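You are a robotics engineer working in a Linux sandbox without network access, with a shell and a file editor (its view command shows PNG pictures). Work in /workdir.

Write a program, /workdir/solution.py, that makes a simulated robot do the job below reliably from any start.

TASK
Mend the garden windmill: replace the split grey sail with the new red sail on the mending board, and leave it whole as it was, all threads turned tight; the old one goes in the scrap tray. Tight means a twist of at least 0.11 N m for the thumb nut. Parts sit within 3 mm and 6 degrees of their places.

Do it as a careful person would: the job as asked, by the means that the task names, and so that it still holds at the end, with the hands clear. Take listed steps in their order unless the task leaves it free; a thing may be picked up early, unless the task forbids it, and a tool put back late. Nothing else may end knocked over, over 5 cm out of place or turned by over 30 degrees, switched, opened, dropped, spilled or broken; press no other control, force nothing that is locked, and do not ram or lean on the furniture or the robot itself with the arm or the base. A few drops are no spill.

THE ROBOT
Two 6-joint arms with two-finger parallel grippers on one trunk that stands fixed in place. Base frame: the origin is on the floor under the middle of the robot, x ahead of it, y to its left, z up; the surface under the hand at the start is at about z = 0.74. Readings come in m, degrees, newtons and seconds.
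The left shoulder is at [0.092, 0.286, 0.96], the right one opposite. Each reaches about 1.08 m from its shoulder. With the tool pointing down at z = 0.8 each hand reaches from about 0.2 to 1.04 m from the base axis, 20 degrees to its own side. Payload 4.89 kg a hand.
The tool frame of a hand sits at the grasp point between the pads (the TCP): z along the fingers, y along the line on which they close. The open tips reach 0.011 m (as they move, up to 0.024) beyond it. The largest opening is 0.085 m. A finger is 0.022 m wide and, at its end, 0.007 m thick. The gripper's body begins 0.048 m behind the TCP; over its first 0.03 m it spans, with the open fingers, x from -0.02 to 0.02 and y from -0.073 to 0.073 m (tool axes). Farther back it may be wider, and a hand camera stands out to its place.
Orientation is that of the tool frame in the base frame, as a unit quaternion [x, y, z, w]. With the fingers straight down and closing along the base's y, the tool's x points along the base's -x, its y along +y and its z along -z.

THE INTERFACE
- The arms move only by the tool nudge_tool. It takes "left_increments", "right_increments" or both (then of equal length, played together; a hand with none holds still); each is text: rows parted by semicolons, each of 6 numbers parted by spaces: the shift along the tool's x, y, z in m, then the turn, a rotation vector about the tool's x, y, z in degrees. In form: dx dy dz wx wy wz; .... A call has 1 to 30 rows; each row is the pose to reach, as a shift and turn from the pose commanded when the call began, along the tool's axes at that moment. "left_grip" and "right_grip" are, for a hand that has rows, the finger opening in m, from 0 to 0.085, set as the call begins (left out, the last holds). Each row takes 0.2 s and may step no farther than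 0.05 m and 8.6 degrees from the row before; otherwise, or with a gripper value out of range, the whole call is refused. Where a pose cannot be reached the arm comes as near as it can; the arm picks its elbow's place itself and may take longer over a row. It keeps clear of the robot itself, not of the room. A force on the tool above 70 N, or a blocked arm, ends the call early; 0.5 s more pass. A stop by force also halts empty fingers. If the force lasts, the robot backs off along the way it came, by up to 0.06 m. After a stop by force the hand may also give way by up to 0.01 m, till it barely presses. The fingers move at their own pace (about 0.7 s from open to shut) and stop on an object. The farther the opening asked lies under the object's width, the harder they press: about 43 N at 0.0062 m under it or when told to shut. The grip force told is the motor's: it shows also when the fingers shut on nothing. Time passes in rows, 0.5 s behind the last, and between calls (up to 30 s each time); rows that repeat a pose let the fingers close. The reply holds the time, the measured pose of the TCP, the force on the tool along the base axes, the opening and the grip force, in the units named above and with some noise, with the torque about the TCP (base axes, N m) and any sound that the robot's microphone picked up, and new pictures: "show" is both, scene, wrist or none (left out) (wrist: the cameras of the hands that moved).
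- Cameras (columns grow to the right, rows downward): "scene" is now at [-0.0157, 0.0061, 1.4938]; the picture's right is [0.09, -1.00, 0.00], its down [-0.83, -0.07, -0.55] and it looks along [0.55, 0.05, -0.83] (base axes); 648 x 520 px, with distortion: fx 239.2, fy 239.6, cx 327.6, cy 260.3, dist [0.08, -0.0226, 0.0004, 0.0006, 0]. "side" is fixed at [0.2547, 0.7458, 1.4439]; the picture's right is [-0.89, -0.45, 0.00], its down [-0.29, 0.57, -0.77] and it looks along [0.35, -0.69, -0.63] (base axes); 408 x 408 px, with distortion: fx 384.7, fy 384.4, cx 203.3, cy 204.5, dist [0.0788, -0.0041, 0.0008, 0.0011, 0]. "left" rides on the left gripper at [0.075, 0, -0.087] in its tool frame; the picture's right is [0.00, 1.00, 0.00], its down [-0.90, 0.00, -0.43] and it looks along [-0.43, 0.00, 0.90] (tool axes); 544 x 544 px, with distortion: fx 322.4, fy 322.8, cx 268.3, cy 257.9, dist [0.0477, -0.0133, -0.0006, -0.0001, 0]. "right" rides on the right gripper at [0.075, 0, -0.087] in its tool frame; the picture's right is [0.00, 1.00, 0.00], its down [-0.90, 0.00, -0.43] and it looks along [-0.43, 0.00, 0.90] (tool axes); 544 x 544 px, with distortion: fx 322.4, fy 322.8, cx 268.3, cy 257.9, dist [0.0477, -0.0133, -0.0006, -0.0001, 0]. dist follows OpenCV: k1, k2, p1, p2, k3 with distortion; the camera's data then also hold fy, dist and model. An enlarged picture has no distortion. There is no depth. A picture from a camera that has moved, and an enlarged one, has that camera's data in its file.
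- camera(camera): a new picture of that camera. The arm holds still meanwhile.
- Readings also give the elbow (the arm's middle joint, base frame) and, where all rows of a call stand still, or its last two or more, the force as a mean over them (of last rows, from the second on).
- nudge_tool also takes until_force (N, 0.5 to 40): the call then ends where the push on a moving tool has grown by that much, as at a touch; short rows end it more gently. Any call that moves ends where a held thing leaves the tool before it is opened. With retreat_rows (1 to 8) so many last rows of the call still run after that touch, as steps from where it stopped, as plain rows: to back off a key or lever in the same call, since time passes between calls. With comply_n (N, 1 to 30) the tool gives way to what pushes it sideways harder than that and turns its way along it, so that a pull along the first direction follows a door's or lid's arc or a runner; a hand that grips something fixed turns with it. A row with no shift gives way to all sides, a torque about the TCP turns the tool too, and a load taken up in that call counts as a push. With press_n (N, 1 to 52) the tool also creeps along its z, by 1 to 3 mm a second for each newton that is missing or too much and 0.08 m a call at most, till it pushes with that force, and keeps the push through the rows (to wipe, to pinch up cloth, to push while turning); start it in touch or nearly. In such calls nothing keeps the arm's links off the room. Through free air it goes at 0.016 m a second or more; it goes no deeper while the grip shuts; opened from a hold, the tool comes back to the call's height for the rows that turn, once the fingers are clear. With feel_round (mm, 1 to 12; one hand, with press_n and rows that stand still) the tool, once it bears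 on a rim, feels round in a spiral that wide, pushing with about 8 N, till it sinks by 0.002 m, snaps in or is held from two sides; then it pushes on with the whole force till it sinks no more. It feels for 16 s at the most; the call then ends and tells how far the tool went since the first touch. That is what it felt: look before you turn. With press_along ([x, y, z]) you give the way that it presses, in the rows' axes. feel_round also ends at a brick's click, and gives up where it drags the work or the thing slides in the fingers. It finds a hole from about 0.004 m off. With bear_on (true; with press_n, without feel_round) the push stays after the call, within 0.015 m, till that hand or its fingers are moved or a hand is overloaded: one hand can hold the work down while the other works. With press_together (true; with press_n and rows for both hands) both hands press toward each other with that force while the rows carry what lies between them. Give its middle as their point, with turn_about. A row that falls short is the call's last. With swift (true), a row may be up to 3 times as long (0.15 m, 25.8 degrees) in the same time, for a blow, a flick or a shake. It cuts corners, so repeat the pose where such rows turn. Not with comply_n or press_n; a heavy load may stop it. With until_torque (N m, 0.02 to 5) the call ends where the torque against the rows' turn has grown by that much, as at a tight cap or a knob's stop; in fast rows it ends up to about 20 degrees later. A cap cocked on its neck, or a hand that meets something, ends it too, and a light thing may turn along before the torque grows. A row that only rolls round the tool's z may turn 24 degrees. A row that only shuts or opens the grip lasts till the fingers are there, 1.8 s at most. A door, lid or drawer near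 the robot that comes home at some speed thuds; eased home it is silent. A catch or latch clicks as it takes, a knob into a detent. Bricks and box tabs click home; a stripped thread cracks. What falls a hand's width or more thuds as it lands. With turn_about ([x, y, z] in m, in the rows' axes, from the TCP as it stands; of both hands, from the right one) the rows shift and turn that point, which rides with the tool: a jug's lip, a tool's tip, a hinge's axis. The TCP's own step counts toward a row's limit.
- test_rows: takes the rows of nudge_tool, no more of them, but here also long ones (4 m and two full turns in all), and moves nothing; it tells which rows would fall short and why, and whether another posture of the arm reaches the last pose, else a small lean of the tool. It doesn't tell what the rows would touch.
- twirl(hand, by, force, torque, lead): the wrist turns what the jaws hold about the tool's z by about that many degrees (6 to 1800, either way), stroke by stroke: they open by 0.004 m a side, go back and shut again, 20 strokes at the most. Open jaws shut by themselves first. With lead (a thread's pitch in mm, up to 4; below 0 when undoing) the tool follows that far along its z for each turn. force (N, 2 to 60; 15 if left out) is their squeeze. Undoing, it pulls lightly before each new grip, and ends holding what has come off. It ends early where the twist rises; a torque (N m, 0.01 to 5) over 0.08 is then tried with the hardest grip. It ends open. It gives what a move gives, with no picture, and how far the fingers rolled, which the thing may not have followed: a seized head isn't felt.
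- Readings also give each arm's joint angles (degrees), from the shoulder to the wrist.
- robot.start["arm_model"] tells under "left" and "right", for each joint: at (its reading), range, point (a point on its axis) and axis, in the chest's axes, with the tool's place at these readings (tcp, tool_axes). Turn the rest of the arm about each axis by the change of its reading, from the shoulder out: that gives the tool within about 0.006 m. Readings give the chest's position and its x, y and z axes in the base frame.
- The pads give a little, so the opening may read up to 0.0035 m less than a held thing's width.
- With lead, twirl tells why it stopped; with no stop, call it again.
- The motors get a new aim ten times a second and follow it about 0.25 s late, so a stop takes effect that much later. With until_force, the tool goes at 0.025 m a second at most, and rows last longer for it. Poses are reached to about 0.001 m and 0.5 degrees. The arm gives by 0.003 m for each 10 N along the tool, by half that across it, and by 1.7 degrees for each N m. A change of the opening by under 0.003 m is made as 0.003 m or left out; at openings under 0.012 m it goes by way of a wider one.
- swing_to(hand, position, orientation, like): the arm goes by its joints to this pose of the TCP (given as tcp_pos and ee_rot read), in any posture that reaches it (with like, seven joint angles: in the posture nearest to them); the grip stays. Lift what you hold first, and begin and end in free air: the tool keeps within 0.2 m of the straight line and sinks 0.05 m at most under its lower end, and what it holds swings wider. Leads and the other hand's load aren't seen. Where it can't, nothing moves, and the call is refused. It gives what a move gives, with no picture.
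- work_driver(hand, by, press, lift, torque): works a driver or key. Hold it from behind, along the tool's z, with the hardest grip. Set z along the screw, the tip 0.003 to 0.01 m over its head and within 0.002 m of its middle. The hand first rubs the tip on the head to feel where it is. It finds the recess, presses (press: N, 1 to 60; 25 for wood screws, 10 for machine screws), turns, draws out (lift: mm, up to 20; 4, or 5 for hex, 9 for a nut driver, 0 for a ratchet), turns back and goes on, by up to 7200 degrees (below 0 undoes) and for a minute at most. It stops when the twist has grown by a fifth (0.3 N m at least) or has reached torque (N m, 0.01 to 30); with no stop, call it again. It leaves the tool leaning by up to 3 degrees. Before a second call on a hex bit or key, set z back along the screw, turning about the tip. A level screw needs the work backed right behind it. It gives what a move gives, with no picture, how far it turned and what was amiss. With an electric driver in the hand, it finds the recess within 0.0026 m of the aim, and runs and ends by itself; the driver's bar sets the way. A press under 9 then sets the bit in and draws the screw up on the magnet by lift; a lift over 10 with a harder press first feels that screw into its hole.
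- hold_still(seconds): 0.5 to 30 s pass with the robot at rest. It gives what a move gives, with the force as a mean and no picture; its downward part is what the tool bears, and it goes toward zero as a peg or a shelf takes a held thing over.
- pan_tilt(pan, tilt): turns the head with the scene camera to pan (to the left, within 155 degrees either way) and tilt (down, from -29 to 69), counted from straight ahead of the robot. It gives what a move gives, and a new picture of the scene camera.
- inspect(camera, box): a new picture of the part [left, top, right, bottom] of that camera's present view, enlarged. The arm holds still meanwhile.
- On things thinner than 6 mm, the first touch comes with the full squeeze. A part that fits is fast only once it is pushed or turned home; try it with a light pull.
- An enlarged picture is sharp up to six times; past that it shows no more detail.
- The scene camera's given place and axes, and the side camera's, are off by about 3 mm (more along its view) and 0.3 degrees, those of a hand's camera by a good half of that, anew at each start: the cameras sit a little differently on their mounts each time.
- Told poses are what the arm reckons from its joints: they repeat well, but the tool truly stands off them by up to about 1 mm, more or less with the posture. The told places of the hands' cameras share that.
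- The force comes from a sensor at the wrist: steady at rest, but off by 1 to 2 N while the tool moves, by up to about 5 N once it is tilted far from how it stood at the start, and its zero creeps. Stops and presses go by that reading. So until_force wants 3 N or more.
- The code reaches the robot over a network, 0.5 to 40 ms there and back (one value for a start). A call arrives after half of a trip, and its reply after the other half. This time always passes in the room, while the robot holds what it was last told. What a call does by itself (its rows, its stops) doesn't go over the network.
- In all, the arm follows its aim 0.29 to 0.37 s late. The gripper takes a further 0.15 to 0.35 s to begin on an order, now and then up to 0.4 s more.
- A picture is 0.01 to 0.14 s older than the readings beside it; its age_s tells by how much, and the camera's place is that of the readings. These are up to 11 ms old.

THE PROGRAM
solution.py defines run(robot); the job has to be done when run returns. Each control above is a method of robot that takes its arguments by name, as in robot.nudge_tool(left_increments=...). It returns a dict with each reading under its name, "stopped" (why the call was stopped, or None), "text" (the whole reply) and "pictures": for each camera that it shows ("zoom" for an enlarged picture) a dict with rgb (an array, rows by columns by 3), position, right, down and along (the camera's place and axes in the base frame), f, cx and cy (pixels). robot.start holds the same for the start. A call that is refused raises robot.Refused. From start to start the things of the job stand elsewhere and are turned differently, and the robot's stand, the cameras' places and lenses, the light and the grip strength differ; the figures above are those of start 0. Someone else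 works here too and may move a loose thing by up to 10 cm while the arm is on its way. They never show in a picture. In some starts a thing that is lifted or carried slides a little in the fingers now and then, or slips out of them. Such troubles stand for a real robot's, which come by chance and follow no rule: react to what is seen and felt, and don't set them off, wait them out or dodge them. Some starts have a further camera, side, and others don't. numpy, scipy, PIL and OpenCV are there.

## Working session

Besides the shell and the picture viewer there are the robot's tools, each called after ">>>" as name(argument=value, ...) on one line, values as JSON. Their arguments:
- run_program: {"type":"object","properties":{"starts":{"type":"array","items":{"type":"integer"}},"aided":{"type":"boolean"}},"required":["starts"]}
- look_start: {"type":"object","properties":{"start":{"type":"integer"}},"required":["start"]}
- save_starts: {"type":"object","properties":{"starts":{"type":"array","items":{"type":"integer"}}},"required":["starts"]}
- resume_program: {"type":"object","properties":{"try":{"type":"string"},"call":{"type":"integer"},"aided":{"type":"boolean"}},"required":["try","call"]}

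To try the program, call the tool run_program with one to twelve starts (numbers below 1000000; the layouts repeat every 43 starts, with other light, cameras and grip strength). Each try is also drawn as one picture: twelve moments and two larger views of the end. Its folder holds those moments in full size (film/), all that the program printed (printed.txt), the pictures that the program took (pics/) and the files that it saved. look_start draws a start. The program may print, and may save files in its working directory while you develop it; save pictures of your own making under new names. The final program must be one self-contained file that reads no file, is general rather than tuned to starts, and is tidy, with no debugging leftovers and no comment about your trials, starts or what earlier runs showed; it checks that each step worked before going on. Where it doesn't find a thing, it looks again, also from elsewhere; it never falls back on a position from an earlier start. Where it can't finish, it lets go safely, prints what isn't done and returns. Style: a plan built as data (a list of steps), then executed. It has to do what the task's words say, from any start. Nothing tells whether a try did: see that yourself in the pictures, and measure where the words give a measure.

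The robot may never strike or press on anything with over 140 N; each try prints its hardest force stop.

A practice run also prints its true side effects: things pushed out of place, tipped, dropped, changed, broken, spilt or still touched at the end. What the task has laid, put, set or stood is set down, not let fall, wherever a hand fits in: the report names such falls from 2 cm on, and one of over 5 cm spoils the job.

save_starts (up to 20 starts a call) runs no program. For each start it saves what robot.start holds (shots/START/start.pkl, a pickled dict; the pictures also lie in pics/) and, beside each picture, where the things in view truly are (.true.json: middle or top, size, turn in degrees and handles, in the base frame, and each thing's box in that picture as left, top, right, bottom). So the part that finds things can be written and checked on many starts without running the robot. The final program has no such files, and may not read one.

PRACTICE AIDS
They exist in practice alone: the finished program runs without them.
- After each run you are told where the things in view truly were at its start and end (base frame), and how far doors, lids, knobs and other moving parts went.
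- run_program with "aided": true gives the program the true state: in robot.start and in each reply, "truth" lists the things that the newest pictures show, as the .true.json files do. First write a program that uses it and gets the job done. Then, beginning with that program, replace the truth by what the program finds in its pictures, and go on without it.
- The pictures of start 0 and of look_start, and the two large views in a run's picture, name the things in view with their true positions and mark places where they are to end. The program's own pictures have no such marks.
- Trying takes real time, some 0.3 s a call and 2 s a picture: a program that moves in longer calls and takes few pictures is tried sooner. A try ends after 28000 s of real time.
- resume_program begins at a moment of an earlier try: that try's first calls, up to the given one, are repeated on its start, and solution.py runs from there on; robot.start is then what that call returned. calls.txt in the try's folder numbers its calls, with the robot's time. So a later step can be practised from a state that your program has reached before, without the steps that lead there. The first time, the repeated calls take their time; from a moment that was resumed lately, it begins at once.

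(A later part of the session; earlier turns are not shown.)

```bash
cd /workdir && cat src/60_hands.py
```

```text
# ---------------------------------------------------------------- taking things and putting them down

STANDOFF = 45 * MM    # from how far the open fingers come
FIRM_REACH = 60 * MM  # how far from its peg a sail may be held to be pushed home
MOST_LEAN = 62        # degrees that the fingers may be from pointing down
SHOVE_GAP = 10 * MM   # the opening with which the fingers push a thing

# Where a thing may go: poses on a host, how deep it sinks in there, and whether it is a close fit.
Spot = namedtuple("Spot", "host poses depth fitted most_lean")

# Free places on the board to both sides of the stake, in mm.
PLACES = [(90, 170), (-85, 180), (90, 250), (-85, 260), (-105, 10), (115, 10), (-30, -270), (-30, -150)]

# Points of the board, in m, over which the hands can pass a thing.
MEETINGS = [(-0.06, -0.16), (-0.12, -0.05), (-0.12, 0.1)]

# Sideways tries, in mm, for a part that does not drop in at once.
FUMBLES = [(0, 0), (0, 0), (0.7, 0), (-0.7, 0), (0, 0.7), (0, -0.7), (1.4, 0), (-1.4, 0),
           (0.9, 0.9), (-0.9, -0.9), (0.9, -0.9), (-0.9, 0.9)]


def opened(grip):
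    return hand_shape(round((grip.width + grip.play) / MM))


def shut(grip):
    return hand_shape(round(grip.width / MM) + 2)


def backed(tool, by=STANDOFF):
    return tool @ shift(z=-by)


class Hands(Bench):
    """Plans grips, and takes things from one place to another."""

    def __init__(self, robot):
        super().__init__(robot)
        self.places = list(PLACES)

    def aside(self, thing, attitudes, height=3):
        """Places on the board, other than where a thing is now, for it to lie in one of these attitudes."""
        here = carry(inverse(self.board.pose), thing.middle)[:2] / MM
        poses = [laid(thing.shape, turn(Z, yaw) @ attitude, np.array([x, y, height]) * MM)
                 for x, y in self.places if math.dist((x, y), here) > 20
                 for yaw in range(0, 360, 90) for attitude in attitudes]
        return Spot(self.board, poses, 10 * MM, False, MOST_LEAN)

    def scrap(self, thing):
        places = ((0, 0), (0, 18), (0, -18), (12, 22), (-12, 22), (12, -22), (-12, -22))
        poses = [laid(thing.shape, turn(Z, yaw) @ rest, np.array([x, y, 4]) * MM)
                 for rest, in thing.kind.rests for x, y in places for yaw in (0, 180)]
        return Spot(self.tray, poses, 28 * MM, False, 50)

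    def seat(self, thing):
        if thing.kind is SAIL:
            return Spot(self.hub, [thing.seat], 18 * MM, True, 50)
        poses = [turn(Z, yaw) @ thing.seat for yaw in range(0, 360, 45)]
        return Spot(self.hub, poses, STUD_TOP - thing.seat[2, 3], True, 50)

    # ---- planning

    def grip_cost(self, arm, thing, pose, grip, most_lean=MOST_LEAN):
        """How awkward a grip is for a thing at a pose; infinite where the hand has no room or no reach."""
        tool = pose @ grip.pose
        if lean(tool) > most_lean:
            return math.inf
        room = math.inf
        for shape, at in ((shut(grip), tool), *((opened(grip), backed(tool, by)) for by in (0, 0.02, STANDOFF))):
            room = min(room, self.room(shape, at, thing))
            if room < 1 * MM:
                return math.inf
        above = shift(z=max(0.0, self.ceiling + 0.05 - tool[2, 3])) @ tool
        rising = (thing.shape, pose), (shut(grip), tool), (opened(grip), backed(tool))
        if any(arm.solve(at) is None for at in (tool, backed(tool), above)) \
                or any(self.covered(shape, at, thing) for shape, at in rising):
            return math.inf
        return (lean(tool) / 25) ** 2 + (max(0.0, 3.5 - room / MM) / 2) ** 2

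    def berth(self, arm, thing, grip, spot):
        """The cost and the pose on its host of the best place in a spot, for a thing held so."""
        best = (math.inf, None)
        if spot.fitted and np.linalg.norm(place(grip.pose)) > FIRM_REACH:
            return best
        for rank, local in enumerate(spot.poses):
            pose = spot.host.pose @ local
            roll = angle_between((pose @ grip.pose)[:3, 0], arm.pose[:3, 0] if arm.load else arm.home[:3, 0])
            cost = roll / 400 + 0.04 * rank * (not spot.fitted)
            if cost > best[0] or lean(pose @ grip.pose) > spot.most_lean:
                continue
            if not spot.fitted:
                room = min(self.room(thing.shape, shift(z=up * MM) @ pose, thing) for up in (12, 30, 48, 66))
                if room < 5 * MM:
                    continue
                cost += max(0.0, 10 - room / MM) / 5
            cost += self.grip_cost(arm, thing, pose, grip, spot.most_lean)
            best = min(best, (cost, local), key=lambda entry: entry[0])
        return best

    @staticmethod
    def sound_grips(thing, pose):
        """The grips from above, for a thing at a pose, whose fingers touch it only where they should."""
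        for grip in sorted(thing.kind.grips, key=lambda grip: grip.cost + (lean(pose @ grip.pose) / 25) ** 2):
            if lean(pose @ grip.pose) < MOST_LEAN and room_between(shut(grip), grip.pose, thing.shape, np.eye(4)) > 0 \
                    and room_between(opened(grip), backed(grip.pose, 0.02), thing.shape, np.eye(4)) > 2 * MM:
                yield grip

    def direct_grip(self, arm, thing, spot):
        """The best grip with which one arm can both take a thing and put it in a spot, or None."""
        choices = []
        for grip in self.sound_grips(thing, thing.pose):
            if any(lean(spot.host.pose @ local @ grip.pose) < spot.most_lean for local in spot.poses):
                cost = grip.cost + self.grip_cost(arm, thing, thing.pose, grip)
                cost += self.berth(arm, thing, grip, spot)[0] if cost < math.inf else 0
                roll = angle_between((thing.pose @ grip.pose)[:3, 0], arm.home[:3, 0])
                if cost < math.inf:
                    choices.append((cost + roll / 1000, grip))
                if len(choices) == 12:
                    break
        return min(choices, key=lambda entry: entry[0])[1] if choices else None

    def meeting(self, giver, giving, taker, taking, thing):
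        """A pose of a thing in the air at which one hand can take it from the other, or None."""
        one, other = giving.pose[:3, 2], taking.pose[:3, 2]
        ways = ((shut(giving), giving.pose, opened(taking), taking.pose),
                (opened(giving), giving.pose, shut(taking), taking.pose))
        if not 65 < angle_between(one, other) < 155 or any(
                room_between(still, at, moving, backed(to, by)) < 4 * MM
                for way in ways for still, at, moving, to in (way, way[2:] + way[:2]) for by in (0, 0.02)):
            return None
        across, up = unit(one - other) * (1 if giver.side == "right" else -1), -unit(one + other)
        attitude = inverse(frame([np.cross(across, up), across, up], (place(giving.pose) + place(taking.pose)) / 2))
        for (x, y), yaw, tip in itertools.product(MEETINGS, (0, 25, -25), (0, -20, 20)):
            pose = moved_to(turn(Z, yaw) @ turn(Y, tip), carry(self.board.pose, (x, y, 0.21))) @ attitude
            if all(arm.solve(at) is not None and self.room(opened(grip), at, thing) > 0.02
                   for arm, grip in ((giver, giving), (taker, taking))
                   for at in (pose @ grip.pose, backed(pose @ grip.pose, 0.08))):
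                return pose
        return None

    def relay(self, giver, taker, thing, spot):
        """Grips for both hands, and a meeting pose, for a thing that no hand can turn far enough alone."""
        givings = [(grip.cost + self.grip_cost(giver, thing, thing.pose, grip), grip)
                   for grip in self.sound_grips(thing, thing.pose)]
        takings = [(grip.cost + self.berth(taker, thing, grip, spot)[0], grip)
                   for grip in itertools.islice(self.sound_grips(thing, spot.host.pose @ spot.poses[0]), 60)]
        pairs = [(a + b + (angle_between(giving.pose[:3, 2], taking.pose[:3, 2]) / 60 - 1.5) ** 2, giving, taking)
                 for a, giving in givings for b, taking in takings if a + b < math.inf]
        for _, giving, taking in sorted(pairs, key=lambda entry: entry[0]):
            pose = self.meeting(giver, giving, taker, taking, thing)
            if pose is not None:
                return giving, taking, pose
        return None

    def slides_freely(self, thing, push):
        """Whether a thing can slide by a vector without meeting anything or leaving the board."""
        rooms = [self.room(thing.shape, shift(*share * push + 3 * MM * Z) @ thing.pose, thing)
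                 for share in np.linspace(0, 1, 6)]
        before, after = np.abs(carry(inverse(self.board.pose), [thing.middle, thing.middle + push])[:, :2])
        stays_on = np.all(after < np.maximum(before + 2 * MM, (0.13, 0.3)))
        return stays_on and min(rooms) > min(rooms[0], 1 * MM) - 0.5 * MM

    def pushing_pose(self, arm, thing, push, from_top):
        """The pose from which the fingers can slide a thing by a vector, from behind it or pressing on it, or None."""
        hand, floor = hand_shape(round(SHOVE_GAP / MM)), underside(thing.shape, thing.pose)
        height = carry(thing.pose, thing.shape.corners)[:, 2].max() - floor
        levels = [floor + up * MM for up in (3, 15, 23) if up * MM < height - 4 * MM]
        point, away, margin = thing.middle, -3 * MM * unit(push), 3 * MM
        if from_top:
            levels, point, away, margin = levels[-1:], point + 0.12 * thing.shape.size * unit(push), 1 * MM * Z, 0
        for pitch, level, yaw in itertools.product((0, -35, -55), levels, (0, 180, 90, -90, 45, -45, 135, -135)):
            tool = tool_down(heading(push) + yaw, pitch)
            tool = moved_to(tool, point - carry(tool, tip_reach(SHOVE_GAP) * Z))
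            tool = shift(z=level - underside(hand, tool)) @ tool
            while room_between(hand, tool, thing.shape, thing.pose) < margin:
                tool = shift(*away) @ tool
            ends = [backed(tool), backed(shift(*push) @ tool)]
            path = [shift(*share * push) @ tool for share in np.linspace(0, 1, 6)]
            path += ends + [self.raised(arm, end) for end in ends]
            if all(self.room(hand, at, thing) > 1.5 * MM for at in path) \
                    and all(arm.solve(at) is not None for at in path) \
                    and not any(self.covered(hand, end, thing) for end in ends):
                return tool
        return None

    # ---- doing

    def reach(self, arm, tool):
        """Brings the open fingers round a thing, from the standoff."""
        arm.go(backed(tool, 22 * MM), pace=15 * MM)
        if arm.feel(tool, pace=4 * MM, force=6):
            raise Trouble("the %s fingers met something" % arm.side)

    def seize(self, arm, thing, grip):
        self.reach(arm, thing.pose @ grip.pose)
        arm.grasp(grip.width)
        arm.load, thing.fell = thing, False
        thing.settle(arm.pose @ inverse(grip.pose), arm)

    def release(self, arm, host=None):
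        """Opens the fingers and draws them back."""
        thing, arm.load = arm.load, None
        if thing.carrier is arm:
            thing.settle(thing.pose, host)
        arm.set_gap(arm.width + NARROW)
        arm.go(backed(arm.aim), pace=12 * MM)

    def loosen(self, arm, thing, host):
        """Begins to lift a gripped thing off its host, which must stay down.

        A sail that droops in a socket is wedged there, so it is levelled first.
        """
        pose, start = thing.pose, arm.aim
        socketed = thing.kind is SAIL and angle_between(pose[:3, 2], Z) < 5.5
        for more in (0.7, 2.0, -0.5):
            tilt = (SAIL_DROOP + more) * socketed
            level = about(carry(pose, -9 * MM * Z), turn(pose[:3, 1], -tilt)) @ start
            if host is None:
                arm.play([level] * 2)
                return
            if not arm.tug(*(shift(z=up * MM) @ level for up in (0, 4, 10))):
                return
        self.release(arm, host)
        raise Trouble("the %s does not come free" % thing.name)

    def pick(self, arm, thing, grip):
        host = thing.carrier
        self.travel(arm, backed(thing.pose @ grip.pose), grip.width + grip.play)
        self.recheck(arm, host or thing)
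        thing.lose()  # till it is gripped, for a grip that misses may shift it
        self.seize(arm, thing, grip)
        clear = max(0.04, self.seat(thing).depth + 0.012) + arm.aim[2, 3]
        self.loosen(arm, thing, host)
        arm.go(shift(z=clear - arm.aim[2, 3]) @ arm.aim, pace=8 * MM)
        self.see_held(thing)

    def hand_over(self, giver, taker, thing, giving, taking, pose):
        self.pick(giver, thing, giving)
        self.travel(giver, pose @ inverse(thing.local))
        self.travel(taker, backed(pose @ taking.pose, 0.07), taking.width + taking.play, alone=False)
        if not self.see_held(thing, taker):
            raise Trouble("the %s hand cannot make out the %s" % (taker.side, thing.name))
        self.seize(taker, thing, taking)
        self.release(giver)
        self.see_held(thing)

    def pick_for(self, arms, thing, spot):
        """Picks a thing up with the first of the arms that can then put it in a spot; tells whether one could."""
        for arm in arms:
            grip = self.direct_grip(arm, thing, spot)
            if grip:
                self.pick(arm, thing, grip)
                return True
        return False

    def slide(self, arm, thing, tool, push, from_top):
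        thing.lose()
        self.travel(arm, backed(tool), SHOVE_GAP)
        if from_top:
            arm.feel(backed(tool, -6 * MM), pace=3 * MM)
            arm.play([shift(z=-1 * MM) @ arm.aim] * 2)
        else:
            self.reach(arm, tool)
        arm.feel(shift(*push) @ arm.aim, pace=3 * MM, force=14 if from_top else 6)
        arm.go(shift(*4 * MM * (Z if from_top else -unit(push))) @ arm.aim, backed(arm.aim), pace=12 * MM)

    def shove(self, thing):
        """Slides a loose thing to where it is much easier to grip; tells whether there was such a place."""
        arm = self.nearest_arm(thing.middle)
        grips = list(itertools.islice(self.sound_grips(thing, thing.pose), 60))

        def awkwardness(push):
            pose = shift(*push) @ thing.pose
            return min([20.0] + [grip.cost + self.grip_cost(arm, thing, pose, grip) for grip in grips])

        limit = awkwardness(np.zeros(3)) - 2
        pushes = [length * carry(turn(Z, yaw), self.board.pose[:3, 0])
                  for length in (0.04, 0.08) for yaw in range(0, 360, 30) if limit > 1]
        choices = [(awkwardness(push) + 20 * np.linalg.norm(push), push)
                   for push in pushes if self.slides_freely(thing, push)]
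        for from_top, (cost, push) in itertools.product((False, True), sorted(choices, key=lambda entry: entry[0])):
            tool = self.pushing_pose(arm, thing, push, from_top) if cost < limit else None
            if tool is not None:
                self.slide(arm, thing, tool, push, from_top)
                return True
        return False

    def take(self, thing, spot, side):
        """Gets a thing into a hand so that it can go to a spot: the named hand if that will do.

        A sail that lies awkwardly is passed from hand to hand. Failing that, a thing is first pushed into the open
        or laid down anew.
        """
        arms = sorted(self.arms.values(), key=lambda arm: arm.side != side)
        for _ in range(4):
            if thing.lost:
                self.locate(thing)
            if self.pick_for(arms, thing, spot):
                return
            for giver, taker in (arms, arms[::-1]) if thing.kind is SAIL else ():
                plan = self.relay(giver, taker, thing, spot)
                if plan:
                    self.hand_over(giver, taker, thing, *plan)
                    return
            if thing.carrier is None and self.shove(thing):
                continue
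            if not any(self.pick_for(arms, thing, self.aside(thing, rest)) for rest in thing.kind.rests):
                break
            self.set_down(thing)
            thing.lose()
        thing.lose()
        raise Trouble("no hand can take hold of the %s" % thing.name)

    def held_berth(self, thing, spot):
        arm = thing.carrier
        return self.berth(arm, thing, Grip(inverse(thing.local), arm.width, NARROW, 0), spot)[1]

    def lower(self, thing, spot):
        """Takes a held thing to a spot and lowers it till it rests there; the fingers stay shut.

        A part that will not fit is laid aside, to be looked at anew. A place on the board that is taken is given up.
        """
        arm, goal = thing.carrier, self.held_berth(thing, spot)
        if goal is None:
            raise Trouble("there is no room for the %s on the %s" % (thing.name, spot.host.name))

        def tool(height, x=0.0, y=0.0):
            return shift(z=height) @ spot.host.pose @ goal @ shift(x * MM, y * MM) @ inverse(thing.local)

        def down():
            return arm.pose[2, 3] - tool(0)[2, 3] < (3 if spot.fitted and thing.kind is SAIL else 8) * MM

        if spot.host is not self.board:
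            self.peek(arm, spot.host, tool(spot.depth))
        self.travel(arm, tool(spot.depth + 12 * MM))
        pace, beyond = (1.5 * MM, 9 * MM) if spot.fitted else (2.5 * MM, 18 * MM)
        for x, y in FUMBLES if spot.fitted else FUMBLES[:1]:
            if not self.see_held(thing) and spot.fitted:
                break
            arm.go(tool(spot.depth + 3 * MM, x, y), pace=8 * MM, trust=0)
            if not arm.feel(tool(-beyond, x, y), pace=pace):
                break
            if spot.fitted and thing.kind is not SAIL and not down():
                arm.feel_round()
            if down():
                return
            arm.trim(1.0)
            arm.go(tool(spot.depth + 12 * MM, x, y), pace=8 * MM, trust=0)
        if spot.fitted:
            arm.go(tool(spot.depth + 12 * MM), pace=8 * MM)
            self.set_down(thing)
            thing.lose()
        elif spot.host is self.board:
            self.places.remove(min(self.places, key=lambda xy: math.dist(xy, carry(goal, thing.shape.middle)[:2] / MM)))
        raise Trouble("the %s does not come to rest in its place" % thing.name)

    def set_down(self, thing):
        """Lays a held thing on the board in the best rest that its grip allows, or else as it hangs."""
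        arm = thing.carrier
        spots = [self.aside(thing, rest) for rest in thing.kind.rests]
        spots.append(self.aside(thing, [tool_down(0) @ thing.local], height=12))
        self.lower(thing, next((spot for spot in spots if self.held_berth(thing, spot) is not None), spots[0]))
        self.release(arm)

    def fetch(self, thing, spot, side):
        """Sees to it that a hand holds a thing in a way that suits a spot."""
        if isinstance(thing.carrier, Arm) and not (self.see_held(thing) and self.held_berth(thing, spot) is not None):
            self.set_down(thing)
            thing.lose()
        if not isinstance(thing.carrier, Arm):
            self.take(thing, spot, side)
        return thing.carrier
```

```bash
cd /workdir && cat src/70_job.py
```

```text
# ---------------------------------------------------------------- the steps of the job

STROKE = 225  # degrees for each turn of the wrist: a whole number of the nut's flats
SNUG, TIGHT = 0.06, 0.165  # N m; the task asks for 0.11 at the least


class Job(Hands):
    """Each step begins from what is known now, so it can be tried again after a trouble."""

    def survey(self):
        if self.hub.lost:
            self.find_windmill()

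    def reach_nut(self, arm, way):
        """Brings the open fingers round the nut on its stud, with the wrist wound up to turn it one way."""
        nut = self.parts["nut"]
        nut.local = turn(Z, heading(nut.local[:3, 0])) @ shift(z=nut.local[2, 3])
        level = [grip for grip in nut.kind.grips if lean(grip.pose) < 1 and grip.cost == 0]

        def best():
            return max(level, key=lambda grip: arm.roll_left(nut.pose @ grip.pose, way))

        self.travel(arm, backed(nut.pose @ best().pose), level[0].width + WIDE)
        view = self.recheck(arm, self.hub)
        poses = [fit(NUT, nut.pose @ turn(Z, yaw), [view], 3, held=[0, 1] + LEVEL) for yaw in (0, 15, -15)]
        pose = max(poses, key=lambda pose: agreement(NUT, pose, [view]))
        if agreement(NUT, pose, [view]) < SEEN:
            nut.lose()
            raise Trouble("the nut is not on its stud")
        nut.settle(pose, self.hub)
        grip = best()
        arm.go(backed(nut.pose @ grip.pose))
        self.reach(arm, nut.pose @ grip.pose)
        return grip

    def turn_nut(self, arm, degrees, **options):
        """Turns the gripped nut, following its thread."""
        nut, start = self.parts["nut"], arm.joints[5]
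        stopped = arm.stroke(place(self.hub.pose), degrees, THREAD_PITCH * degrees / 360, **options)
        if nut.carrier is self.hub:
            turned = math.copysign(arm.joints[5] - start, degrees)
            nut.local = shift(z=THREAD_PITCH * turned / 360) @ turn(Z, turned) @ nut.local
        return stopped

    @staticmethod
    def nut_holds(arm, *pulls):
        arm.rest()
        return arm.tug(*(shift(z=pull * MM) @ arm.aim for pull in pulls))

    def undo_nut(self, side):
        arm, nut = self.arms[side], self.parts["nut"]
        if nut.lost:
            self.locate(nut)
        if nut.carrier is not self.hub:
            return
        grip = self.reach_nut(arm, 1)
        for _ in range(16):
            arm.grasp(grip.width)
            self.turn_nut(arm, STROKE)
            if nut.local[2, 3] > STUD_TOP - 2.2 * MM and not self.nut_holds(arm, 3.5, 7):
                arm.load = nut
                nut.settle(shift(z=7 * MM) @ nut.pose, arm)
                arm.go(shift(z=12 * MM) @ arm.aim)
                return
            arm.set_gap(grip.width + WIDE)
            arm.stroke(place(self.hub.pose), -STROKE)
        raise Trouble("the nut does not come off")

    def set_aside(self, name, side):
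        thing = self.parts[name]
        if isinstance(thing.carrier, Arm):
            self.see_held(thing)
        else:
            self.take(thing, self.aside(thing, [UPRIGHT]), side)
        arm = thing.carrier
        self.set_down(thing)
        self.recheck(arm, thing)

    def discard(self, name, side):
        thing = self.parts[name]
        if self.tray.lost:
            self.locate(self.tray)
        if thing.lost:
            self.locate(thing)
        if thing.just_fell() or not self.in_tray(thing):
            arm = self.fetch(thing, self.scrap(thing), side)
            self.lower(thing, self.scrap(thing))
            self.release(arm)
            self.travel(arm, shift(z=0.08) @ arm.pose, grip=0.085)
            self.see_in_tray(arm, thing)

    def see_in_tray(self, arm, thing):
        self.recheck(arm, self.tray)
        if not (self.measure(arm, thing, 12) and self.in_tray(thing)):
            thing.lose()
            raise Trouble("the %s is not to be seen in the tray" % thing.name)

    def in_tray(self, thing):
        corners = carry(inverse(self.tray.pose) @ thing.pose, thing.shape.corners)
        return thing.carrier is None and np.all(np.abs(corners[:, :2]) < (0.085, 0.06))

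    def mount(self, name, side):
        thing = self.parts[name]
        if thing.lost:
            self.locate(thing)
        if thing.just_fell() or not self.in_place(thing):
            arm = self.fetch(thing, self.seat(thing), side)
            self.lower(thing, self.seat(thing))
            self.release(arm)
            self.recheck(arm, self.hub)
            if not (self.measure(arm, thing, 5) and self.in_place(thing)):
                thing.lose()
                raise Trouble("the %s is not to be seen in its place" % thing.name)
        thing.settle(self.hub.pose @ (sail_seat(0, SAIL_DROOP) if thing.kind is SAIL else thing.seat), self.hub)

    def in_place(self, thing):
        if isinstance(thing.carrier, Arm):
            return False
        off = inverse(self.hub.pose @ thing.seat) @ thing.pose
        if thing.kind is SAIL:
            point, askew = np.zeros(3), np.linalg.norm(rotation_vector(off))
        else:
            point, askew = thing.shape.middle, abs(wrapped(angle_between(off[:3, 2], Z), 180))
        return np.linalg.norm(carry(off, point) - point) < 3 * MM and askew < 6

    def start_nut(self, side):
        """Sets the nut on the stud's tip and turns it till its thread has caught."""
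        nut = self.parts["nut"]
        if nut.lost:
            self.locate(nut)
        if nut.carrier is self.hub and angle_between(nut.pose[:3, 2], Z) < 8:
            return
        poses = [turn(Z, yaw) @ shift(z=STUD_TOP - 1 * MM) for yaw in range(0, 360, 45)]
        arm = self.fetch(nut, Spot(self.hub, poses, 1 * MM, True, 10), side)
        wound = max(poses, key=lambda pose: arm.roll_left(self.hub.pose @ pose @ inverse(nut.local), -1))
        self.lower(nut, Spot(self.hub, [wound], 1 * MM, True, 12))
        arm.play([shift(z=-0.7 * MM) @ arm.aim] * 2)
        self.turn_nut(arm, -280)
        if not self.nut_holds(arm, 3):
            raise Trouble("the nut's thread has not caught")
        self.release(arm, self.hub)

    def tighten_nut(self, side):
        """Runs the nut down, then turns it on by small steps; the twist counts against that of the open hand."""
        arm = self.arms[side]
        if self.parts["nut"].carrier is not self.hub:
            self.start_nut(side)
        grip = self.reach_nut(arm, -1)
        wound, idle, twist = arm.joints[5], arm.moment[2], 0.0
        for _ in range(20):
            arm.grasp(grip.width)
            if twist > SNUG or self.turn_nut(arm, -STROKE, pace=12.0, until_torque=SNUG):
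                for step in range(16):
                    self.turn_nut(arm, -3)
                    twist = arm.moment[2] - idle
                    if twist > TIGHT or (step > 1 and twist < SNUG / 2):
                        break
            strained = arm.moment[2]
            arm.set_gap(grip.width + WIDE)
            idle = arm.moment[2]
            if twist > TIGHT and strained - idle > TIGHT - 0.02:
                arm.go(backed(arm.aim), pace=12 * MM)
                return
            arm.stroke(place(self.hub.pose), 45 * ((abs(arm.joints[5] - wound) + 5) // 45))
        raise Trouble("the nut does not get tight")

    def check_windmill(self, side):
        """Goes round the windmill till the parts that show from above are seen in their places."""
        arm, unseen = self.arms[side], [self.parts[name] for name in ("new sail", "disc", "nut")]
        for angles in TWO_SIDES + ALL_ROUND:
            if self.look_round(arm, self.hub, carry(self.hub.pose, (0.03, 0, 0.02)), 0.17, [angles], 1):
                self.recheck(arm, self.hub)
                unseen = [thing for thing in unseen if not (self.measure(arm, thing, 4) and self.in_place(thing))]
            if not unseen:
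                return
        raise Trouble("the %s is not to be seen in its place" % unseen[0].name)

    def check_tray(self, name, side):
        arm, thing = self.arms[side], self.parts[name]
        self.discard(name, side)
        self.look_round(arm, thing, thing.middle, 0.19, FROM_ABOVE, 1)
        self.see_in_tray(arm, thing)

    def clear_hands(self):
        for arm in self.arms.values():
            if arm.load:
                self.set_down(arm.load)
        self.park(*self.arms.values())

    def recover(self):
        """After a trouble, opens any fingers that carry nothing, and draws them back."""
        for arm in self.arms.values():
            arm.rest()
            if not arm.load and distance(arm.pose, arm.home) > 0.02:
                arm.aim = arm.pose.copy()
                arm.set_gap(max(arm.gap, arm.width) + NARROW)
                arm.play([backed(arm.aim, by) for by in (0.01, 0.02, 0.03, 0.03)])
        self.survey()


# ---------------------------------------------------------------- the plan

PLAN = [
    ("find the windmill", Job.survey),
    ("calibrate the left camera", Job.calibrate, "left"),
    ("calibrate the right camera", Job.calibrate, "right"),
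    ("undo the thumb nut", Job.undo_nut, "left"),
    ("set the thumb nut aside", Job.set_aside, "nut", "left"),
    ("set the green bead aside", Job.set_aside, "bead", "left"),
    ("set the yellow disc aside", Job.set_aside, "disc", "left"),
    ("put the split sail in the scrap tray", Job.discard, "old sail", "right"),
    ("fit the new sail", Job.mount, "new sail", "right"),
    ("put the yellow disc back", Job.mount, "disc", "left"),
    ("put the green bead back", Job.mount, "bead", "left"),
    ("start the thumb nut on its thread", Job.start_nut, "left"),
    ("turn the thumb nut tight", Job.tighten_nut, "left"),
    ("see that the windmill is whole", Job.check_windmill, "left"),
    ("see that the split sail lies in the tray", Job.check_tray, "old sail", "right"),
    ("clear the hands", Job.clear_hands),
]
TRIES = 5


def perform(job, title, step, *details):
    """Carries out one step of the plan, trying again after a trouble; tells whether it worked."""
    for attempt in range(TRIES):
        try:
            if attempt:
                job.recover()
            step(job, *details)
            return True
        except Exception as trouble:
            print("%s: %s" % (title, trouble))
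    return False


def run(robot):
    job = Job(robot)
    for number, entry in enumerate(PLAN):
        if not perform(job, *entry):
            perform(job, "let go", Job.clear_hands)
            print("Not done: " + "; ".join(title for title, *_ in PLAN[number:]))
            return
    print("The windmill is mended.")
```

```bash
cd /workdir && awk '{printf "%s:%s:%s  ", $1,$2,substr($4,1,5)} NR%10==0{print ""}' runs/026_start257/calls.txt | sed -n 14,45p; ls runs/026_start257/pics | wc -l; ls runs/026_start257/pics | head -10; ls runs/026_start257/film
```

```text
131:260.8:nudge  132:261.8:hold_  133:262.8:hold_  134:264.5:nudge  135:265.9:nudge  136:267.9:nudge  137:268.0:inspe  138:269.4:nudge  139:271.2:nudge  140:273.5:nudge  
141:275.2:nudge  142:276.8:nudge  143:278.3:nudge  144:279.9:nudge  145:281.6:nudge  146:283.0:nudge  147:284.7:nudge  148:286.3:nudge  149:287.9:nudge  150:290.0:nudge  
151:290.0:inspe  152:293.0:nudge  153:293.0:inspe  154:295.3:nudge  155:295.3:inspe  156:296.6:nudge  157:300.1:nudge  158:301.8:nudge  159:303.9:nudge  160:305.3:nudge  
161:305.3:inspe  162:305.4:inspe  163:309.1:nudge  164:309.1:inspe  165:322.4:nudge  166:322.4:inspe  167:327.3:nudge  168:327.3:inspe  169:342.9:nudge  170:344.1:nudge  
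171:345.9:nudge  172:349.4:nudge  173:351.6:nudge  174:355.7:nudge  175:355.7:inspe  176:361.9:nudge  177:361.9:inspe  178:366.6:nudge  179:366.6:inspe  180:385.4:nudge  
181:385.4:inspe  182:386.7:nudge  183:388.5:nudge  184:390.2:nudge  185:391.2:nudge  186:393.7:nudge  187:393.7:inspe  188:400.1:nudge  189:400.1:inspe  190:401.4:nudge  
191:404.2:nudge  192:405.9:nudge  193:407.9:nudge  194:412.8:nudge  195:412.8:inspe  196:419.4:nudge  197:419.4:inspe  198:424.3:nudge  199:424.3:inspe  200:432.9:nudge  
201:437.6:nudge  202:437.6:inspe  203:438.9:nudge  204:440.8:nudge  205:443.1:nudge  206:444.1:nudge  207:446.6:nudge  208:446.6:inspe  209:450.5:nudge  210:456.4:nudge  
211:456.4:inspe  212:458.5:nudge  213:460.3:nudge  214:462.6:nudge  215:464.3:nudge  216:466.3:nudge  217:466.3:inspe  218:469.1:nudge  219:475.7:nudge  220:477.0:nudge  
221:477.0:inspe  222:479.4:nudge  223:479.4:inspe  224:480.7:nudge  225:485.1:nudge  226:486.8:nudge  227:488.8:nudge  228:488.8:inspe  229:489.0:inspe  230:493.6:nudge  
231:493.6:inspe  232:494.9:nudge  233:496.8:nudge  234:499.1:nudge  235:500.1:nudge  236:502.6:nudge  237:502.6:inspe  238:505.9:nudge  239:505.9:inspe  240:508.2:nudge  
241:508.2:inspe  242:509.5:nudge  243:516.0:nudge  244:517.6:nudge  245:519.7:nudge  246:519.7:inspe  247:519.9:inspe  248:524.2:nudge  249:524.2:inspe  250:525.3:hold_  
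251:527.1:nudge  252:528.6:nudge  253:529.6:hold_  254:533.2:nudge  255:533.3:inspe  256:538.5:nudge  257:538.5:inspe  258:541.6:nudge  259:541.6:inspe  260:557.5:nudge  
261:558.8:nudge  262:560.6:nudge  263:564.1:nudge  264:566.3:nudge  265:573.0:nudge  266:574.6:nudge  267:574.6:inspe  268:579.9:nudge  269:579.9:inspe  270:583.0:nudge  
271:583.0:inspe  272:601.9:nudge  273:603.1:nudge  274:605.0:nudge  275:608.4:nudge  276:610.7:nudge  277:617.3:nudge  278:618.8:nudge  279:618.8:inspe  280:623.7:nudge  
281:623.7:inspe  282:628.0:nudge  283:628.0:inspe  284:642.9:nudge  285:642.9:inspe  286:644.2:nudge  287:646.1:nudge  288:648.4:nudge  289:649.4:nudge  290:651.9:nudge  
291:651.9:inspe  292:658.9:nudge  293:658.9:inspe  294:660.2:nudge  295:662.6:nudge  296:664.3:nudge  297:665.7:nudge  298:666.7:hold_  299:668.2:nudge  300:669.0:nudge  
301:670.0:hold_  302:681.6:nudge  303:684.7:nudge  304:685.7:hold_  305:687.1:nudge  306:688.6:nudge  307:689.6:hold_  308:697.2:nudge  309:697.2:inspe  310:698.5:nudge  
311:700.4:nudge  312:702.6:nudge  313:703.7:nudge  314:706.1:nudge  315:706.1:inspe  316:712.6:nudge  317:712.6:inspe  318:713.9:nudge  319:716.2:nudge  320:717.9:nudge  
321:719.9:nudge  322:724.2:nudge  323:724.2:inspe  324:728.7:nudge  325:728.7:inspe  326:733.0:nudge  327:733.0:inspe  328:739.9:nudge  329:739.9:inspe  330:741.1:nudge  
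331:743.0:nudge  332:745.3:nudge  333:746.3:nudge  334:748.8:nudge  335:748.8:inspe  336:752.2:nudge  337:752.3:inspe  338:754.5:nudge  339:754.5:inspe  340:755.8:nudge  
341:760.7:nudge  342:762.4:nudge  343:764.4:nudge  344:764.5:inspe  345:764.6:inspe  346:769.6:nudge  347:769.6:inspe  348:770.9:nudge  349:772.8:nudge  350:774.6:nudge  
351:775.7:nudge  352:778.1:nudge  353:778.1:inspe  354:782.9:nudge  355:782.9:inspe  356:785.1:nudge  357:785.1:inspe  358:786.4:nudge  359:788.1:nudge  360:789.1:nudge  
361:795.8:nudge  362:797.8:nudge  363:798.9:hold_  364:800.5:nudge  365:801.9:nudge  366:803.6:nudge  367:805.6:nudge  368:812.3:nudge  369:814.4:nudge  370:814.4:inspe  
371:815.7:nudge  372:816.9:nudge  373:818.8:nudge  374:820.6:nudge  375:827.7:nudge  376:829.3:nudge  377:832.4:nudge  378:834.2:nudge  379:841.7:nudge  380:843.3:nudge  
381:846.4:nudge  382:848.2:nudge  383:854.9:nudge  384:856.5:nudge  385:859.5:nudge  386:861.4:nudge  387:868.4:nudge  388:870.1:nudge  389:873.1:nudge  390:875.6:nudge  
391:883.5:nudge  392:885.1:nudge  393:888.4:nudge  394:890.2:nudge  395:897.3:nudge  396:898.9:nudge  397:902.0:nudge  398:903.6:nudge  399:910.6:nudge  400:912.3:nudge  
401:915.3:nudge  402:917.2:nudge  403:923.4:nudge  404:925.1:nudge  405:928.1:nudge  406:930.0:nudge  407:932.8:nudge  408:933.9:nudge  409:934.9:nudge  410:936.0:nudge  
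411:937.0:nudge  412:938.1:nudge  413:939.5:nudge  414:941.6:nudge  415:946.2:nudge  416:946.2:inspe  417:946.3:inspe  418:946.5:inspe  419:946.6:inspe  420:946.6:inspe  
421:950.7:nudge  422:953.8:nudge  423:953.8:inspe  424:953.8:inspe  425:953.9:inspe  426:957.0:nudge  194
000_left.json
000_left.png
000_right.json
000_right.png
000_scene.json
000_scene.png
000_side.json
000_side.png
004_zoom.json
004_zoom.png
00_0s.png
01_44s.png
02_70s.png
03_113s.png
04_162s.png
05_229s.png
06_285s.png
07_406s.png
08_573s.png
09_756s.png
10_842s.png
11_957s.png
```

```bash
cd /workdir && cat src/50_bench.py
```

```text
# ---------------------------------------------------------------- what is on the bench, and how to look for it

SEEN, FOUND = 0.5, 0.68  # the least agreement for a thing where it is expected, and for one that is searched for

# Ways to look at a point: yaw from the arm's own direction, and pitch.
ALL_ROUND = [(-75, 0), (0, 25), (75, 0), (-45, 10), (45, 10)]
TWO_SIDES = [(-60, 0), (60, 0), (0, 15), (0, -25)]
SLANTED = [(yaw, -20) for yaw in (30, -30, 90, -90, 150, -150)]
FROM_ABOVE = [(0, 0), (0, -25), (60, 0), (-60, 0)]


class Bench:
    """Keeps the poses of all things, moves the hands safely among them and finds them in pictures."""

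    def __init__(self, robot):
        self.robot = robot
        self.arms = {side: Arm(robot, side) for side in ("left", "right")}
        self.scene = Camera(robot, "scene")
        self.hub, self.stake = Thing("windmill", HUB), Thing("stake", STAKE)
        self.board, self.surroundings = Thing("board", BOARD), Thing("surroundings", SURROUNDINGS)
        self.tray = Thing("scrap tray", TRAY, FIXTURE._replace(period=180))
        self.parts = {"nut": Thing("thumb nut", NUT, NUT_KIND, shift(z=39 * MM)),
                      "bead": Thing("green bead", BEAD, BEAD_KIND, shift(z=25 * MM)),
                      "disc": Thing("yellow disc", DISC, DISC_KIND, shift(z=13 * MM)),
                      "old sail": Thing("split grey sail", GREY_SAIL, SAIL, sail_seat(0)),
                      "new sail": Thing("new red sail", RED_SAIL, SAIL, sail_seat(0))}
        others = [Thing("sail", shape, SAIL) for shape in (WHITE_SAIL, RED_SAIL, WHITE_SAIL)]
        self.things = [self.hub, self.stake, self.board, self.surroundings, self.tray, *self.parts.values(), *others]
        self.hub.local = np.eye(4)
        for quarter, sail in enumerate([self.parts["old sail"], *others]):
            sail.settle(sail_seat(quarter, SAIL_DROOP), self.hub)
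        for name in ("nut", "bead", "disc"):
            self.parts[name].settle(self.parts[name].seat, self.hub)

    def windmill(self, with_sails):
        """The shape of the hub with what it carries now. The sails sit loosely, so exact fits leave them out."""
        pieces, blinds = [(HUB, np.eye(4))], []
        for thing in self.things:
            if thing.carrier is self.hub:
                (pieces if with_sails or thing.kind is not SAIL else blinds).append((thing.shape, thing.local))
        return assembled(pieces, blinds)

    def lying(self, besides=None):
        """The things whose places are known and that no hand holds, without one thing and what it carries."""
        return [thing for thing in self.things
                if not (thing.lost or thing.carrier and (thing.carrier is not self.hub or self.hub.lost))
                and thing is not besides and (besides is None or thing.carrier is not besides)]

    def room(self, shape, pose, besides=None):
        things = self.lying(besides)
        if besides is not None and besides.local is not None and self.surroundings in things:
            if SURROUNDINGS.clearance(carry(inverse(self.surroundings.pose), besides.middle)) < 0.04:
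                things.remove(self.surroundings)
        return min((room_between(shape, pose, thing.shape, thing.pose) for thing in things), default=math.inf)

    def covered(self, shape, pose, besides):
        """Whether a shape would strike one of the windmill's sails on its way straight up."""
        return any(room_between(shape, shift(z=up * MM) @ pose, sail.shape, sail.pose) < 0
                   for sail in self.lying(besides) if sail.kind is SAIL and sail.carrier for up in (12, 30, 48))

    # ---- moving about

    def raised(self, arm, tool):
        """The same pose, at least so high that the hand and its load clear everything on the board."""
        lowest = underside(arm.hand(), tool)
        if arm.load:
            lowest = min(lowest, underside(arm.load.shape, tool @ arm.load.local))
        return shift(z=max(0.0, self.ceiling - lowest)) @ tool

    @property
    def ceiling(self):
        return TABLE + 0.15 if self.hub.lost else self.hub.pose[2, 3] + STUD_TOP + 22 * MM

    def travel(self, arm, target, grip=None, alone=True):
        """Goes up, across and down; when it is to work alone, the other arm first gets out of the way."""
        if alone:
            self.park(*(other for other in self.arms.values() if other is not arm))
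        stops = [stop for stop, end in ((self.raised(arm, arm.pose), arm.pose), (self.raised(arm, target), target))
                 if distance(stop, end) > 2 * MM]
        arm.go(*stops, target, grip=grip)

    def park(self, *arms):
        for arm in arms:
            if distance(arm.pose, arm.home) > 0.02:
                self.travel(arm, arm.home, alone=False)

    # ---- taking pictures

    def screens(self, subject):
        fixed = (self.board, self.surroundings)
        return [(thing.shape, thing.pose) for thing in self.lying(subject) if thing not in fixed]

    def snap(self, arm, subject, point, size):
        """A view from a hand as it stands."""
        arms = self.arms.values()
        held = [(other.load.shape, other.load.pose) for other in arms if other.load not in (None, subject)]
        hands = [(other.hand(whole=other is not arm), other.pose) for other in arms]
        return arm.camera.enlarge(arm.pose @ arm.mount, point, size, self.screens(subject) + held + hands)

    def look_round(self, arm, subject, point, size, angles, count):
        """Views of a point from the first so many of the angles that the arm can reach."""
        outward, views = unit((point - arm.pivots[0]) * (1, 1, 0)), []
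        for yaw, pitch in angles:
            tool = tool_down(heading(outward) + yaw, pitch)
            eye = tool @ arm.mount
            for far, back in itertools.product(max(0.19, 1.15 * size) * np.array([1.0, 1.3]), (0.0, 0.03, 0.06, 0.09)):
                aside = 0.4 * far * eye[:3, 0] * bool(arm.load)
                pose = moved_to(tool, point - far * eye[:3, 2] - place(eye) - back * outward + aside)
                if arm.solve(pose) is not None and underside(arm.hand(), pose) > self.ceiling - 0.045 \
                        and self.room(arm.hand(), pose) > 0.02:
                    self.travel(arm, pose, grip=None if arm.load else 0.085)
                    views.append(self.snap(arm, subject, point, size))
                    break
            if len(views) == count:
                break
        return views

    def nearest_arm(self, point):
        return min(self.arms.values(),
                   key=lambda arm: np.linalg.norm(point - arm.pivots[0]) - 0.1 * (arm.side == "right"))

    def overviews(self, thing):
        """Wide views to search for a thing, each with the middle and the radius of its ground."""
        self.park(*self.arms.values())
        ground = place(self.board.pose)
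        last = ground if thing.local is None else np.r_[thing.middle[:2], ground[2]]
        for centre, size in [(ground, 0.68)] if thing.local is None else [(last, 0.3), (ground, 0.68)]:
            view = self.scene.enlarge(camera_pose(self.scene.lens), centre, size, self.screens(thing))
            yield view, centre, 0.68 * size
        for centre in [last] + [carry(self.board.pose, (0, y, 0)) for y in (-0.25, 0.0, 0.25)]:
            for angles in ((0, -25), (60, 0)):
                for view in self.look_round(self.nearest_arm(centre), thing, centre, 0.3, [angles], 1):
                    yield view, centre, 0.2

    # ---- finding things

    def on_top(self, thing, view, point, level):
        """Where a thing would be that a view shows at a point: 10 mm above a level or what is known to stand there."""
        eye = place(view.pose)
        for other in self.lying(thing):
            if other is not self.surroundings:
                start, end = carry(inverse(other.pose), [eye, point])
                reach = min(solid.crossing(start, end[None])[0] for solid in other.shape.solids)
                level = max(level, eye[2] + reach * (point - eye)[2])
        return eye + (point - eye) * (level + 0.01 - eye[2]) / (point - eye)[2]

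    def plausible(self, thing, shape, pose, view):
        """Whether a view can show a thing at a pose: in the open, inside nothing, and not mistaken for its like."""
        def ends(sail):
            return view.project(carry(sail, np.array([(0, 0, 6), (110, 0, 6)]) * MM))[0] / view.project(place(pose))[1]

        return (view.share_shown(shape, pose) > 0.3
                and all(room_between(shape, pose, other, at) > -6 * MM
                        for other, at in self.screens(thing) if other is not HUB)
                and all(np.abs(ends(pose) - ends(other.pose)).max() > 15 * MM
                        for other in self.lying(thing) if other.kind is thing.kind is SAIL))

    def recognise(self, thing, shape, views, centre, radius, held=FREE):
        """The likeliest poses of a thing that lies about a centre, each with its agreement, the best first."""
        tried, found = [], []
        for pose in scan(thing.kind, shape, views[0], centre, radius):
            middle = carry(pose, shape.middle)
            if len(tried) == 18 or sum(np.linalg.norm(middle - other) < shape.size / 2 for other in tried) >= 8:
                continue
            if held is FREE and views[0].share_shown(shape, pose) < 0.4:
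                pose = shift(*self.on_top(thing, views[0], middle, centre[2]) - middle) @ pose
            if views[0].share_shown(shape, pose) < 0.4:
                continue
            tried.append(middle)
            pose = fit(shape, pose, views[:1], max(4.0, shape.size / 16 / MM), held)
            if len(views) > 1:
                pose = fit(shape, pose, views, 8, held)
            if all(self.plausible(thing, shape, pose, view) for view in views):
                found.append((agreement(shape, pose, views), pose))
        return sorted(found, key=lambda entry: -entry[0])

    def find_windmill(self):
        """Finds the windmill roughly from the head, and the board from the way its stake lies."""
        self.park(*self.arms.values())
        shape = self.windmill(with_sails=True)
        level, held = (TABLE + 0.048, LEVEL) if self.board.lost else (underside(HUB, self.hub.pose), FLAT)
        for pan_tilt in (None, (0, 52), (25, 52), (-25, 52)):
            if pan_tilt:
                self.scene.lens = self.robot.pan_tilt(pan=pan_tilt[0], tilt=pan_tilt[1])["pictures"]["scene"]
            eye = camera_pose(self.scene.lens)
            centre = place(eye) + eye[:3, 2] * (level - eye[2, 3]) / eye[2, 2]
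            view = self.scene.enlarge(eye, centre, 0.75, ())
            share, pose = (self.recognise(self.hub, shape, [view], centre, 0.45, held) or [(0, None)])[0]
            if share > FOUND:
                self.hub.settle(pose)
                view.screens = [(shape, pose)]
                stakes = [moved_to(turn(Z, yaw), place(pose) - HUB_HEIGHT * Z) for yaw in np.arange(0, 360, 1.5)]
                stake = max(stakes, key=lambda stake: np.mean(view.match(view.edges_of(STAKE, stake), 4 * MM)[1]))
                self.stake.settle(fit(STAKE, stake, [view], 5, held=[0, 1] + FLAT))
                if self.board.lost:
                    self.board.settle(self.stake.pose)
                    self.surroundings.settle(self.stake.pose)
                return
        raise Trouble("the windmill is not to be seen")

    def calibrate(self, side):
        """Views the windmill from three sides, which shows where a hand's camera truly sits.

        The left hand's view of the room then counts, and the other cameras are made to agree with it.
        """
        arm = self.arms[side]
        views = self.look_round(arm, self.hub, carry(self.hub.pose, 0.03 * Z), 0.125, ALL_ROUND, 3)
        shape = self.windmill(with_sails=False)
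        pose = fit(self.windmill(with_sails=True), self.hub.pose, views, 16, LEVEL)
        before = [view.pose for view in views]
        pose = fit(shape, pose, views, 6, LEVEL, calibrate=True)
        if len(views) < 3 or agreement(shape, pose, views) < SEEN:
            self.hub.lose()
            raise Trouble("the %s camera does not show the windmill clearly" % side)
        arm.camera.offset += place(inverse(before[0]) @ views[0].pose)
        moved = place(pose) - place(self.hub.pose)
        if side == "left":
            self.scene.bias += moved
            self.hub.settle(pose)
            for thing in (self.stake, self.board, self.surroundings):
                thing.settle(shift(*moved) @ thing.pose)
        else:
            arm.camera.bias -= moved * (1 if np.linalg.norm(moved) < 6 * MM else Z)
            arm.rest()

    def locate(self, thing):
        """Searches for a loose thing from afar, then measures its pose from two sides, other ones each time.

        A part that was lost over its seat may have fallen into it, so that is looked at first.
        """
        held = FLAT if thing is self.tray else FREE
        fallen = thing.local is not None and thing is not self.tray
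        ways = TWO_SIDES + SLANTED
        if fallen and self.over_seat(thing, thing.pose, 0.03):
            seat = carry(self.hub.pose @ thing.seat, thing.shape.middle)
            if self.confirm(thing, seat + 0.008 * Z, held, ways):
                return
        for view, centre, radius in self.overviews(thing):
            tried = []
            for level in (centre, centre + 0.07 * Z) if fallen else (centre,):
                for share, rough in self.recognise(thing, thing.shape, [view], level, radius, held):
                    point = self.on_top(thing, view, carry(rough, thing.shape.middle), level[2])
                    if share > FOUND and len(tried) < 3 and all(np.linalg.norm(point - old) > 0.03 for old in tried):
                        tried.append(point)
                        if self.confirm(thing, point, held, ways):
                            return
            if tried:
                ways = ways[2:] + ways[:2]
        raise Trouble("the %s is not to be seen" % thing.name)

    def over_seat(self, thing, pose, within):
        """Whether a thing at a pose is a part of the windmill, and stands in or above its seat."""
        if thing.seat is None:
            return False
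        off = carry(pose, thing.shape.middle) - carry(self.hub.pose @ thing.seat, thing.shape.middle)
        return np.linalg.norm(off[:2]) < within and carry(pose, thing.shape.middle)[2] > self.hub.pose[2, 3] - 0.01

    def confirm(self, thing, point, held, ways):
        """Looks for a thing at a point from two open sides. A pose that floats or sinks in counts less."""
        arm = self.nearest_arm(point)
        probes = point + np.array(polygon(0.3 * thing.shape.size, 0, sides=8))

        def openness(angles):
            eye = tool_down(heading(point - arm.pivots[0]) + angles[0], angles[1]) @ arm.mount
            return min(0.7, np.mean(in_sight(point - 0.2 * eye[:3, 2], probes, self.screens(thing))))

        def merit(share, pose):
            loose = held is FREE and not self.over_seat(thing, pose, 4 * MM)
            return share - 0.12 * loose * ramp(abs(self.room(thing.shape, pose, thing)), 1 * MM, 3 * MM)

        ways = sorted(ways, key=openness, reverse=True)
        views = self.look_round(arm, thing, point, thing.shape.size + 0.06, ways, 2)
        found = self.recognise(thing, thing.shape, views, point - 0.01 * Z, 0.04, held) if len(views) == 2 else []
        found = [(merit(share, pose), pose) for share, pose in found if share > FOUND]
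        share, pose = max(found, key=lambda entry: entry[0], default=(0, None))
        if share > FOUND:
            thing.settle(thing.righted(pose), self.hub if self.over_seat(thing, pose, 4 * MM) else None)
        return share > FOUND

    def recheck(self, arm, thing):
        """Looks whether a thing still lies where it did, unless it is hidden from here, and follows a small shift."""
        shape = self.windmill(with_sails=False) if thing is self.hub else thing.shape
        view = self.snap(arm, thing, carry(thing.pose, shape.middle), shape.size + 0.02)
        pose = thing.pose
        if view.share_shown(shape, pose) < 0.25:
            return view
        for widest in (3, 10):
            pose = fit(self.windmill(with_sails=True) if thing is self.hub else shape, pose, [view], widest, FLAT)
            pose = fit(shape, pose, [view], 1.5, FLAT)
            if agreement(shape, pose, [view]) > SEEN:
                thing.settle(pose)
                return view
        thing.lose()
        raise Trouble("the %s is no longer where it was" % thing.name)

    def peek(self, arm, thing, tool):
        """Rechecks a thing from a pose near tool in which the hand's load does not hide it."""
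        aside = 0.035 + 0.3 * thing.shape.size
        offsets = (0.06, 0), (0.02, 0.015), (-0.02, 0.025), (-0.06, 0.03)
        for (ahead, more), side in itertools.product(offsets, (1, -1)):
            level = tool_down(heading(-tool[:3, 0]))
            pose = self.raised(arm, moved_to(tool, thing.middle - level[:3, :3] @ (ahead, side * (aside + more), 0)))
            pose = shift(z=0.9 * max(0.0, thing.shape.size - 0.13)) @ pose
            if arm.solve(pose) is not None and self.room(arm.hand(), pose) > 0.012:
                self.travel(arm, pose)
                self.recheck(arm, thing)
                return

    def measure(self, arm, thing, widest):
        """Measures a thing that may have sunk or tipped by widest (mm); tells if it could."""
        view = self.snap(arm, thing, thing.middle, thing.shape.size + 0.025)
        pose = fit(thing.shape, thing.pose, [view], widest)
        seen = agreement(thing.shape, pose, [view]) > SEEN
        if seen:
            thing.settle(pose, thing.carrier)
        return seen

    def see_held(self, thing, arm=None):
        """Measures how a thing sits in the fingers, by its own hand's camera or another's; tells if it could."""
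        view = self.snap(arm or thing.carrier, thing, thing.middle, thing.shape.size + 0.025)
        share, pose = fit_held(thing.shape, thing.pose, thing.carrier.pose, view)
        if share > SEEN:
            thing.settle(pose, thing.carrier)
        return share > SEEN
```

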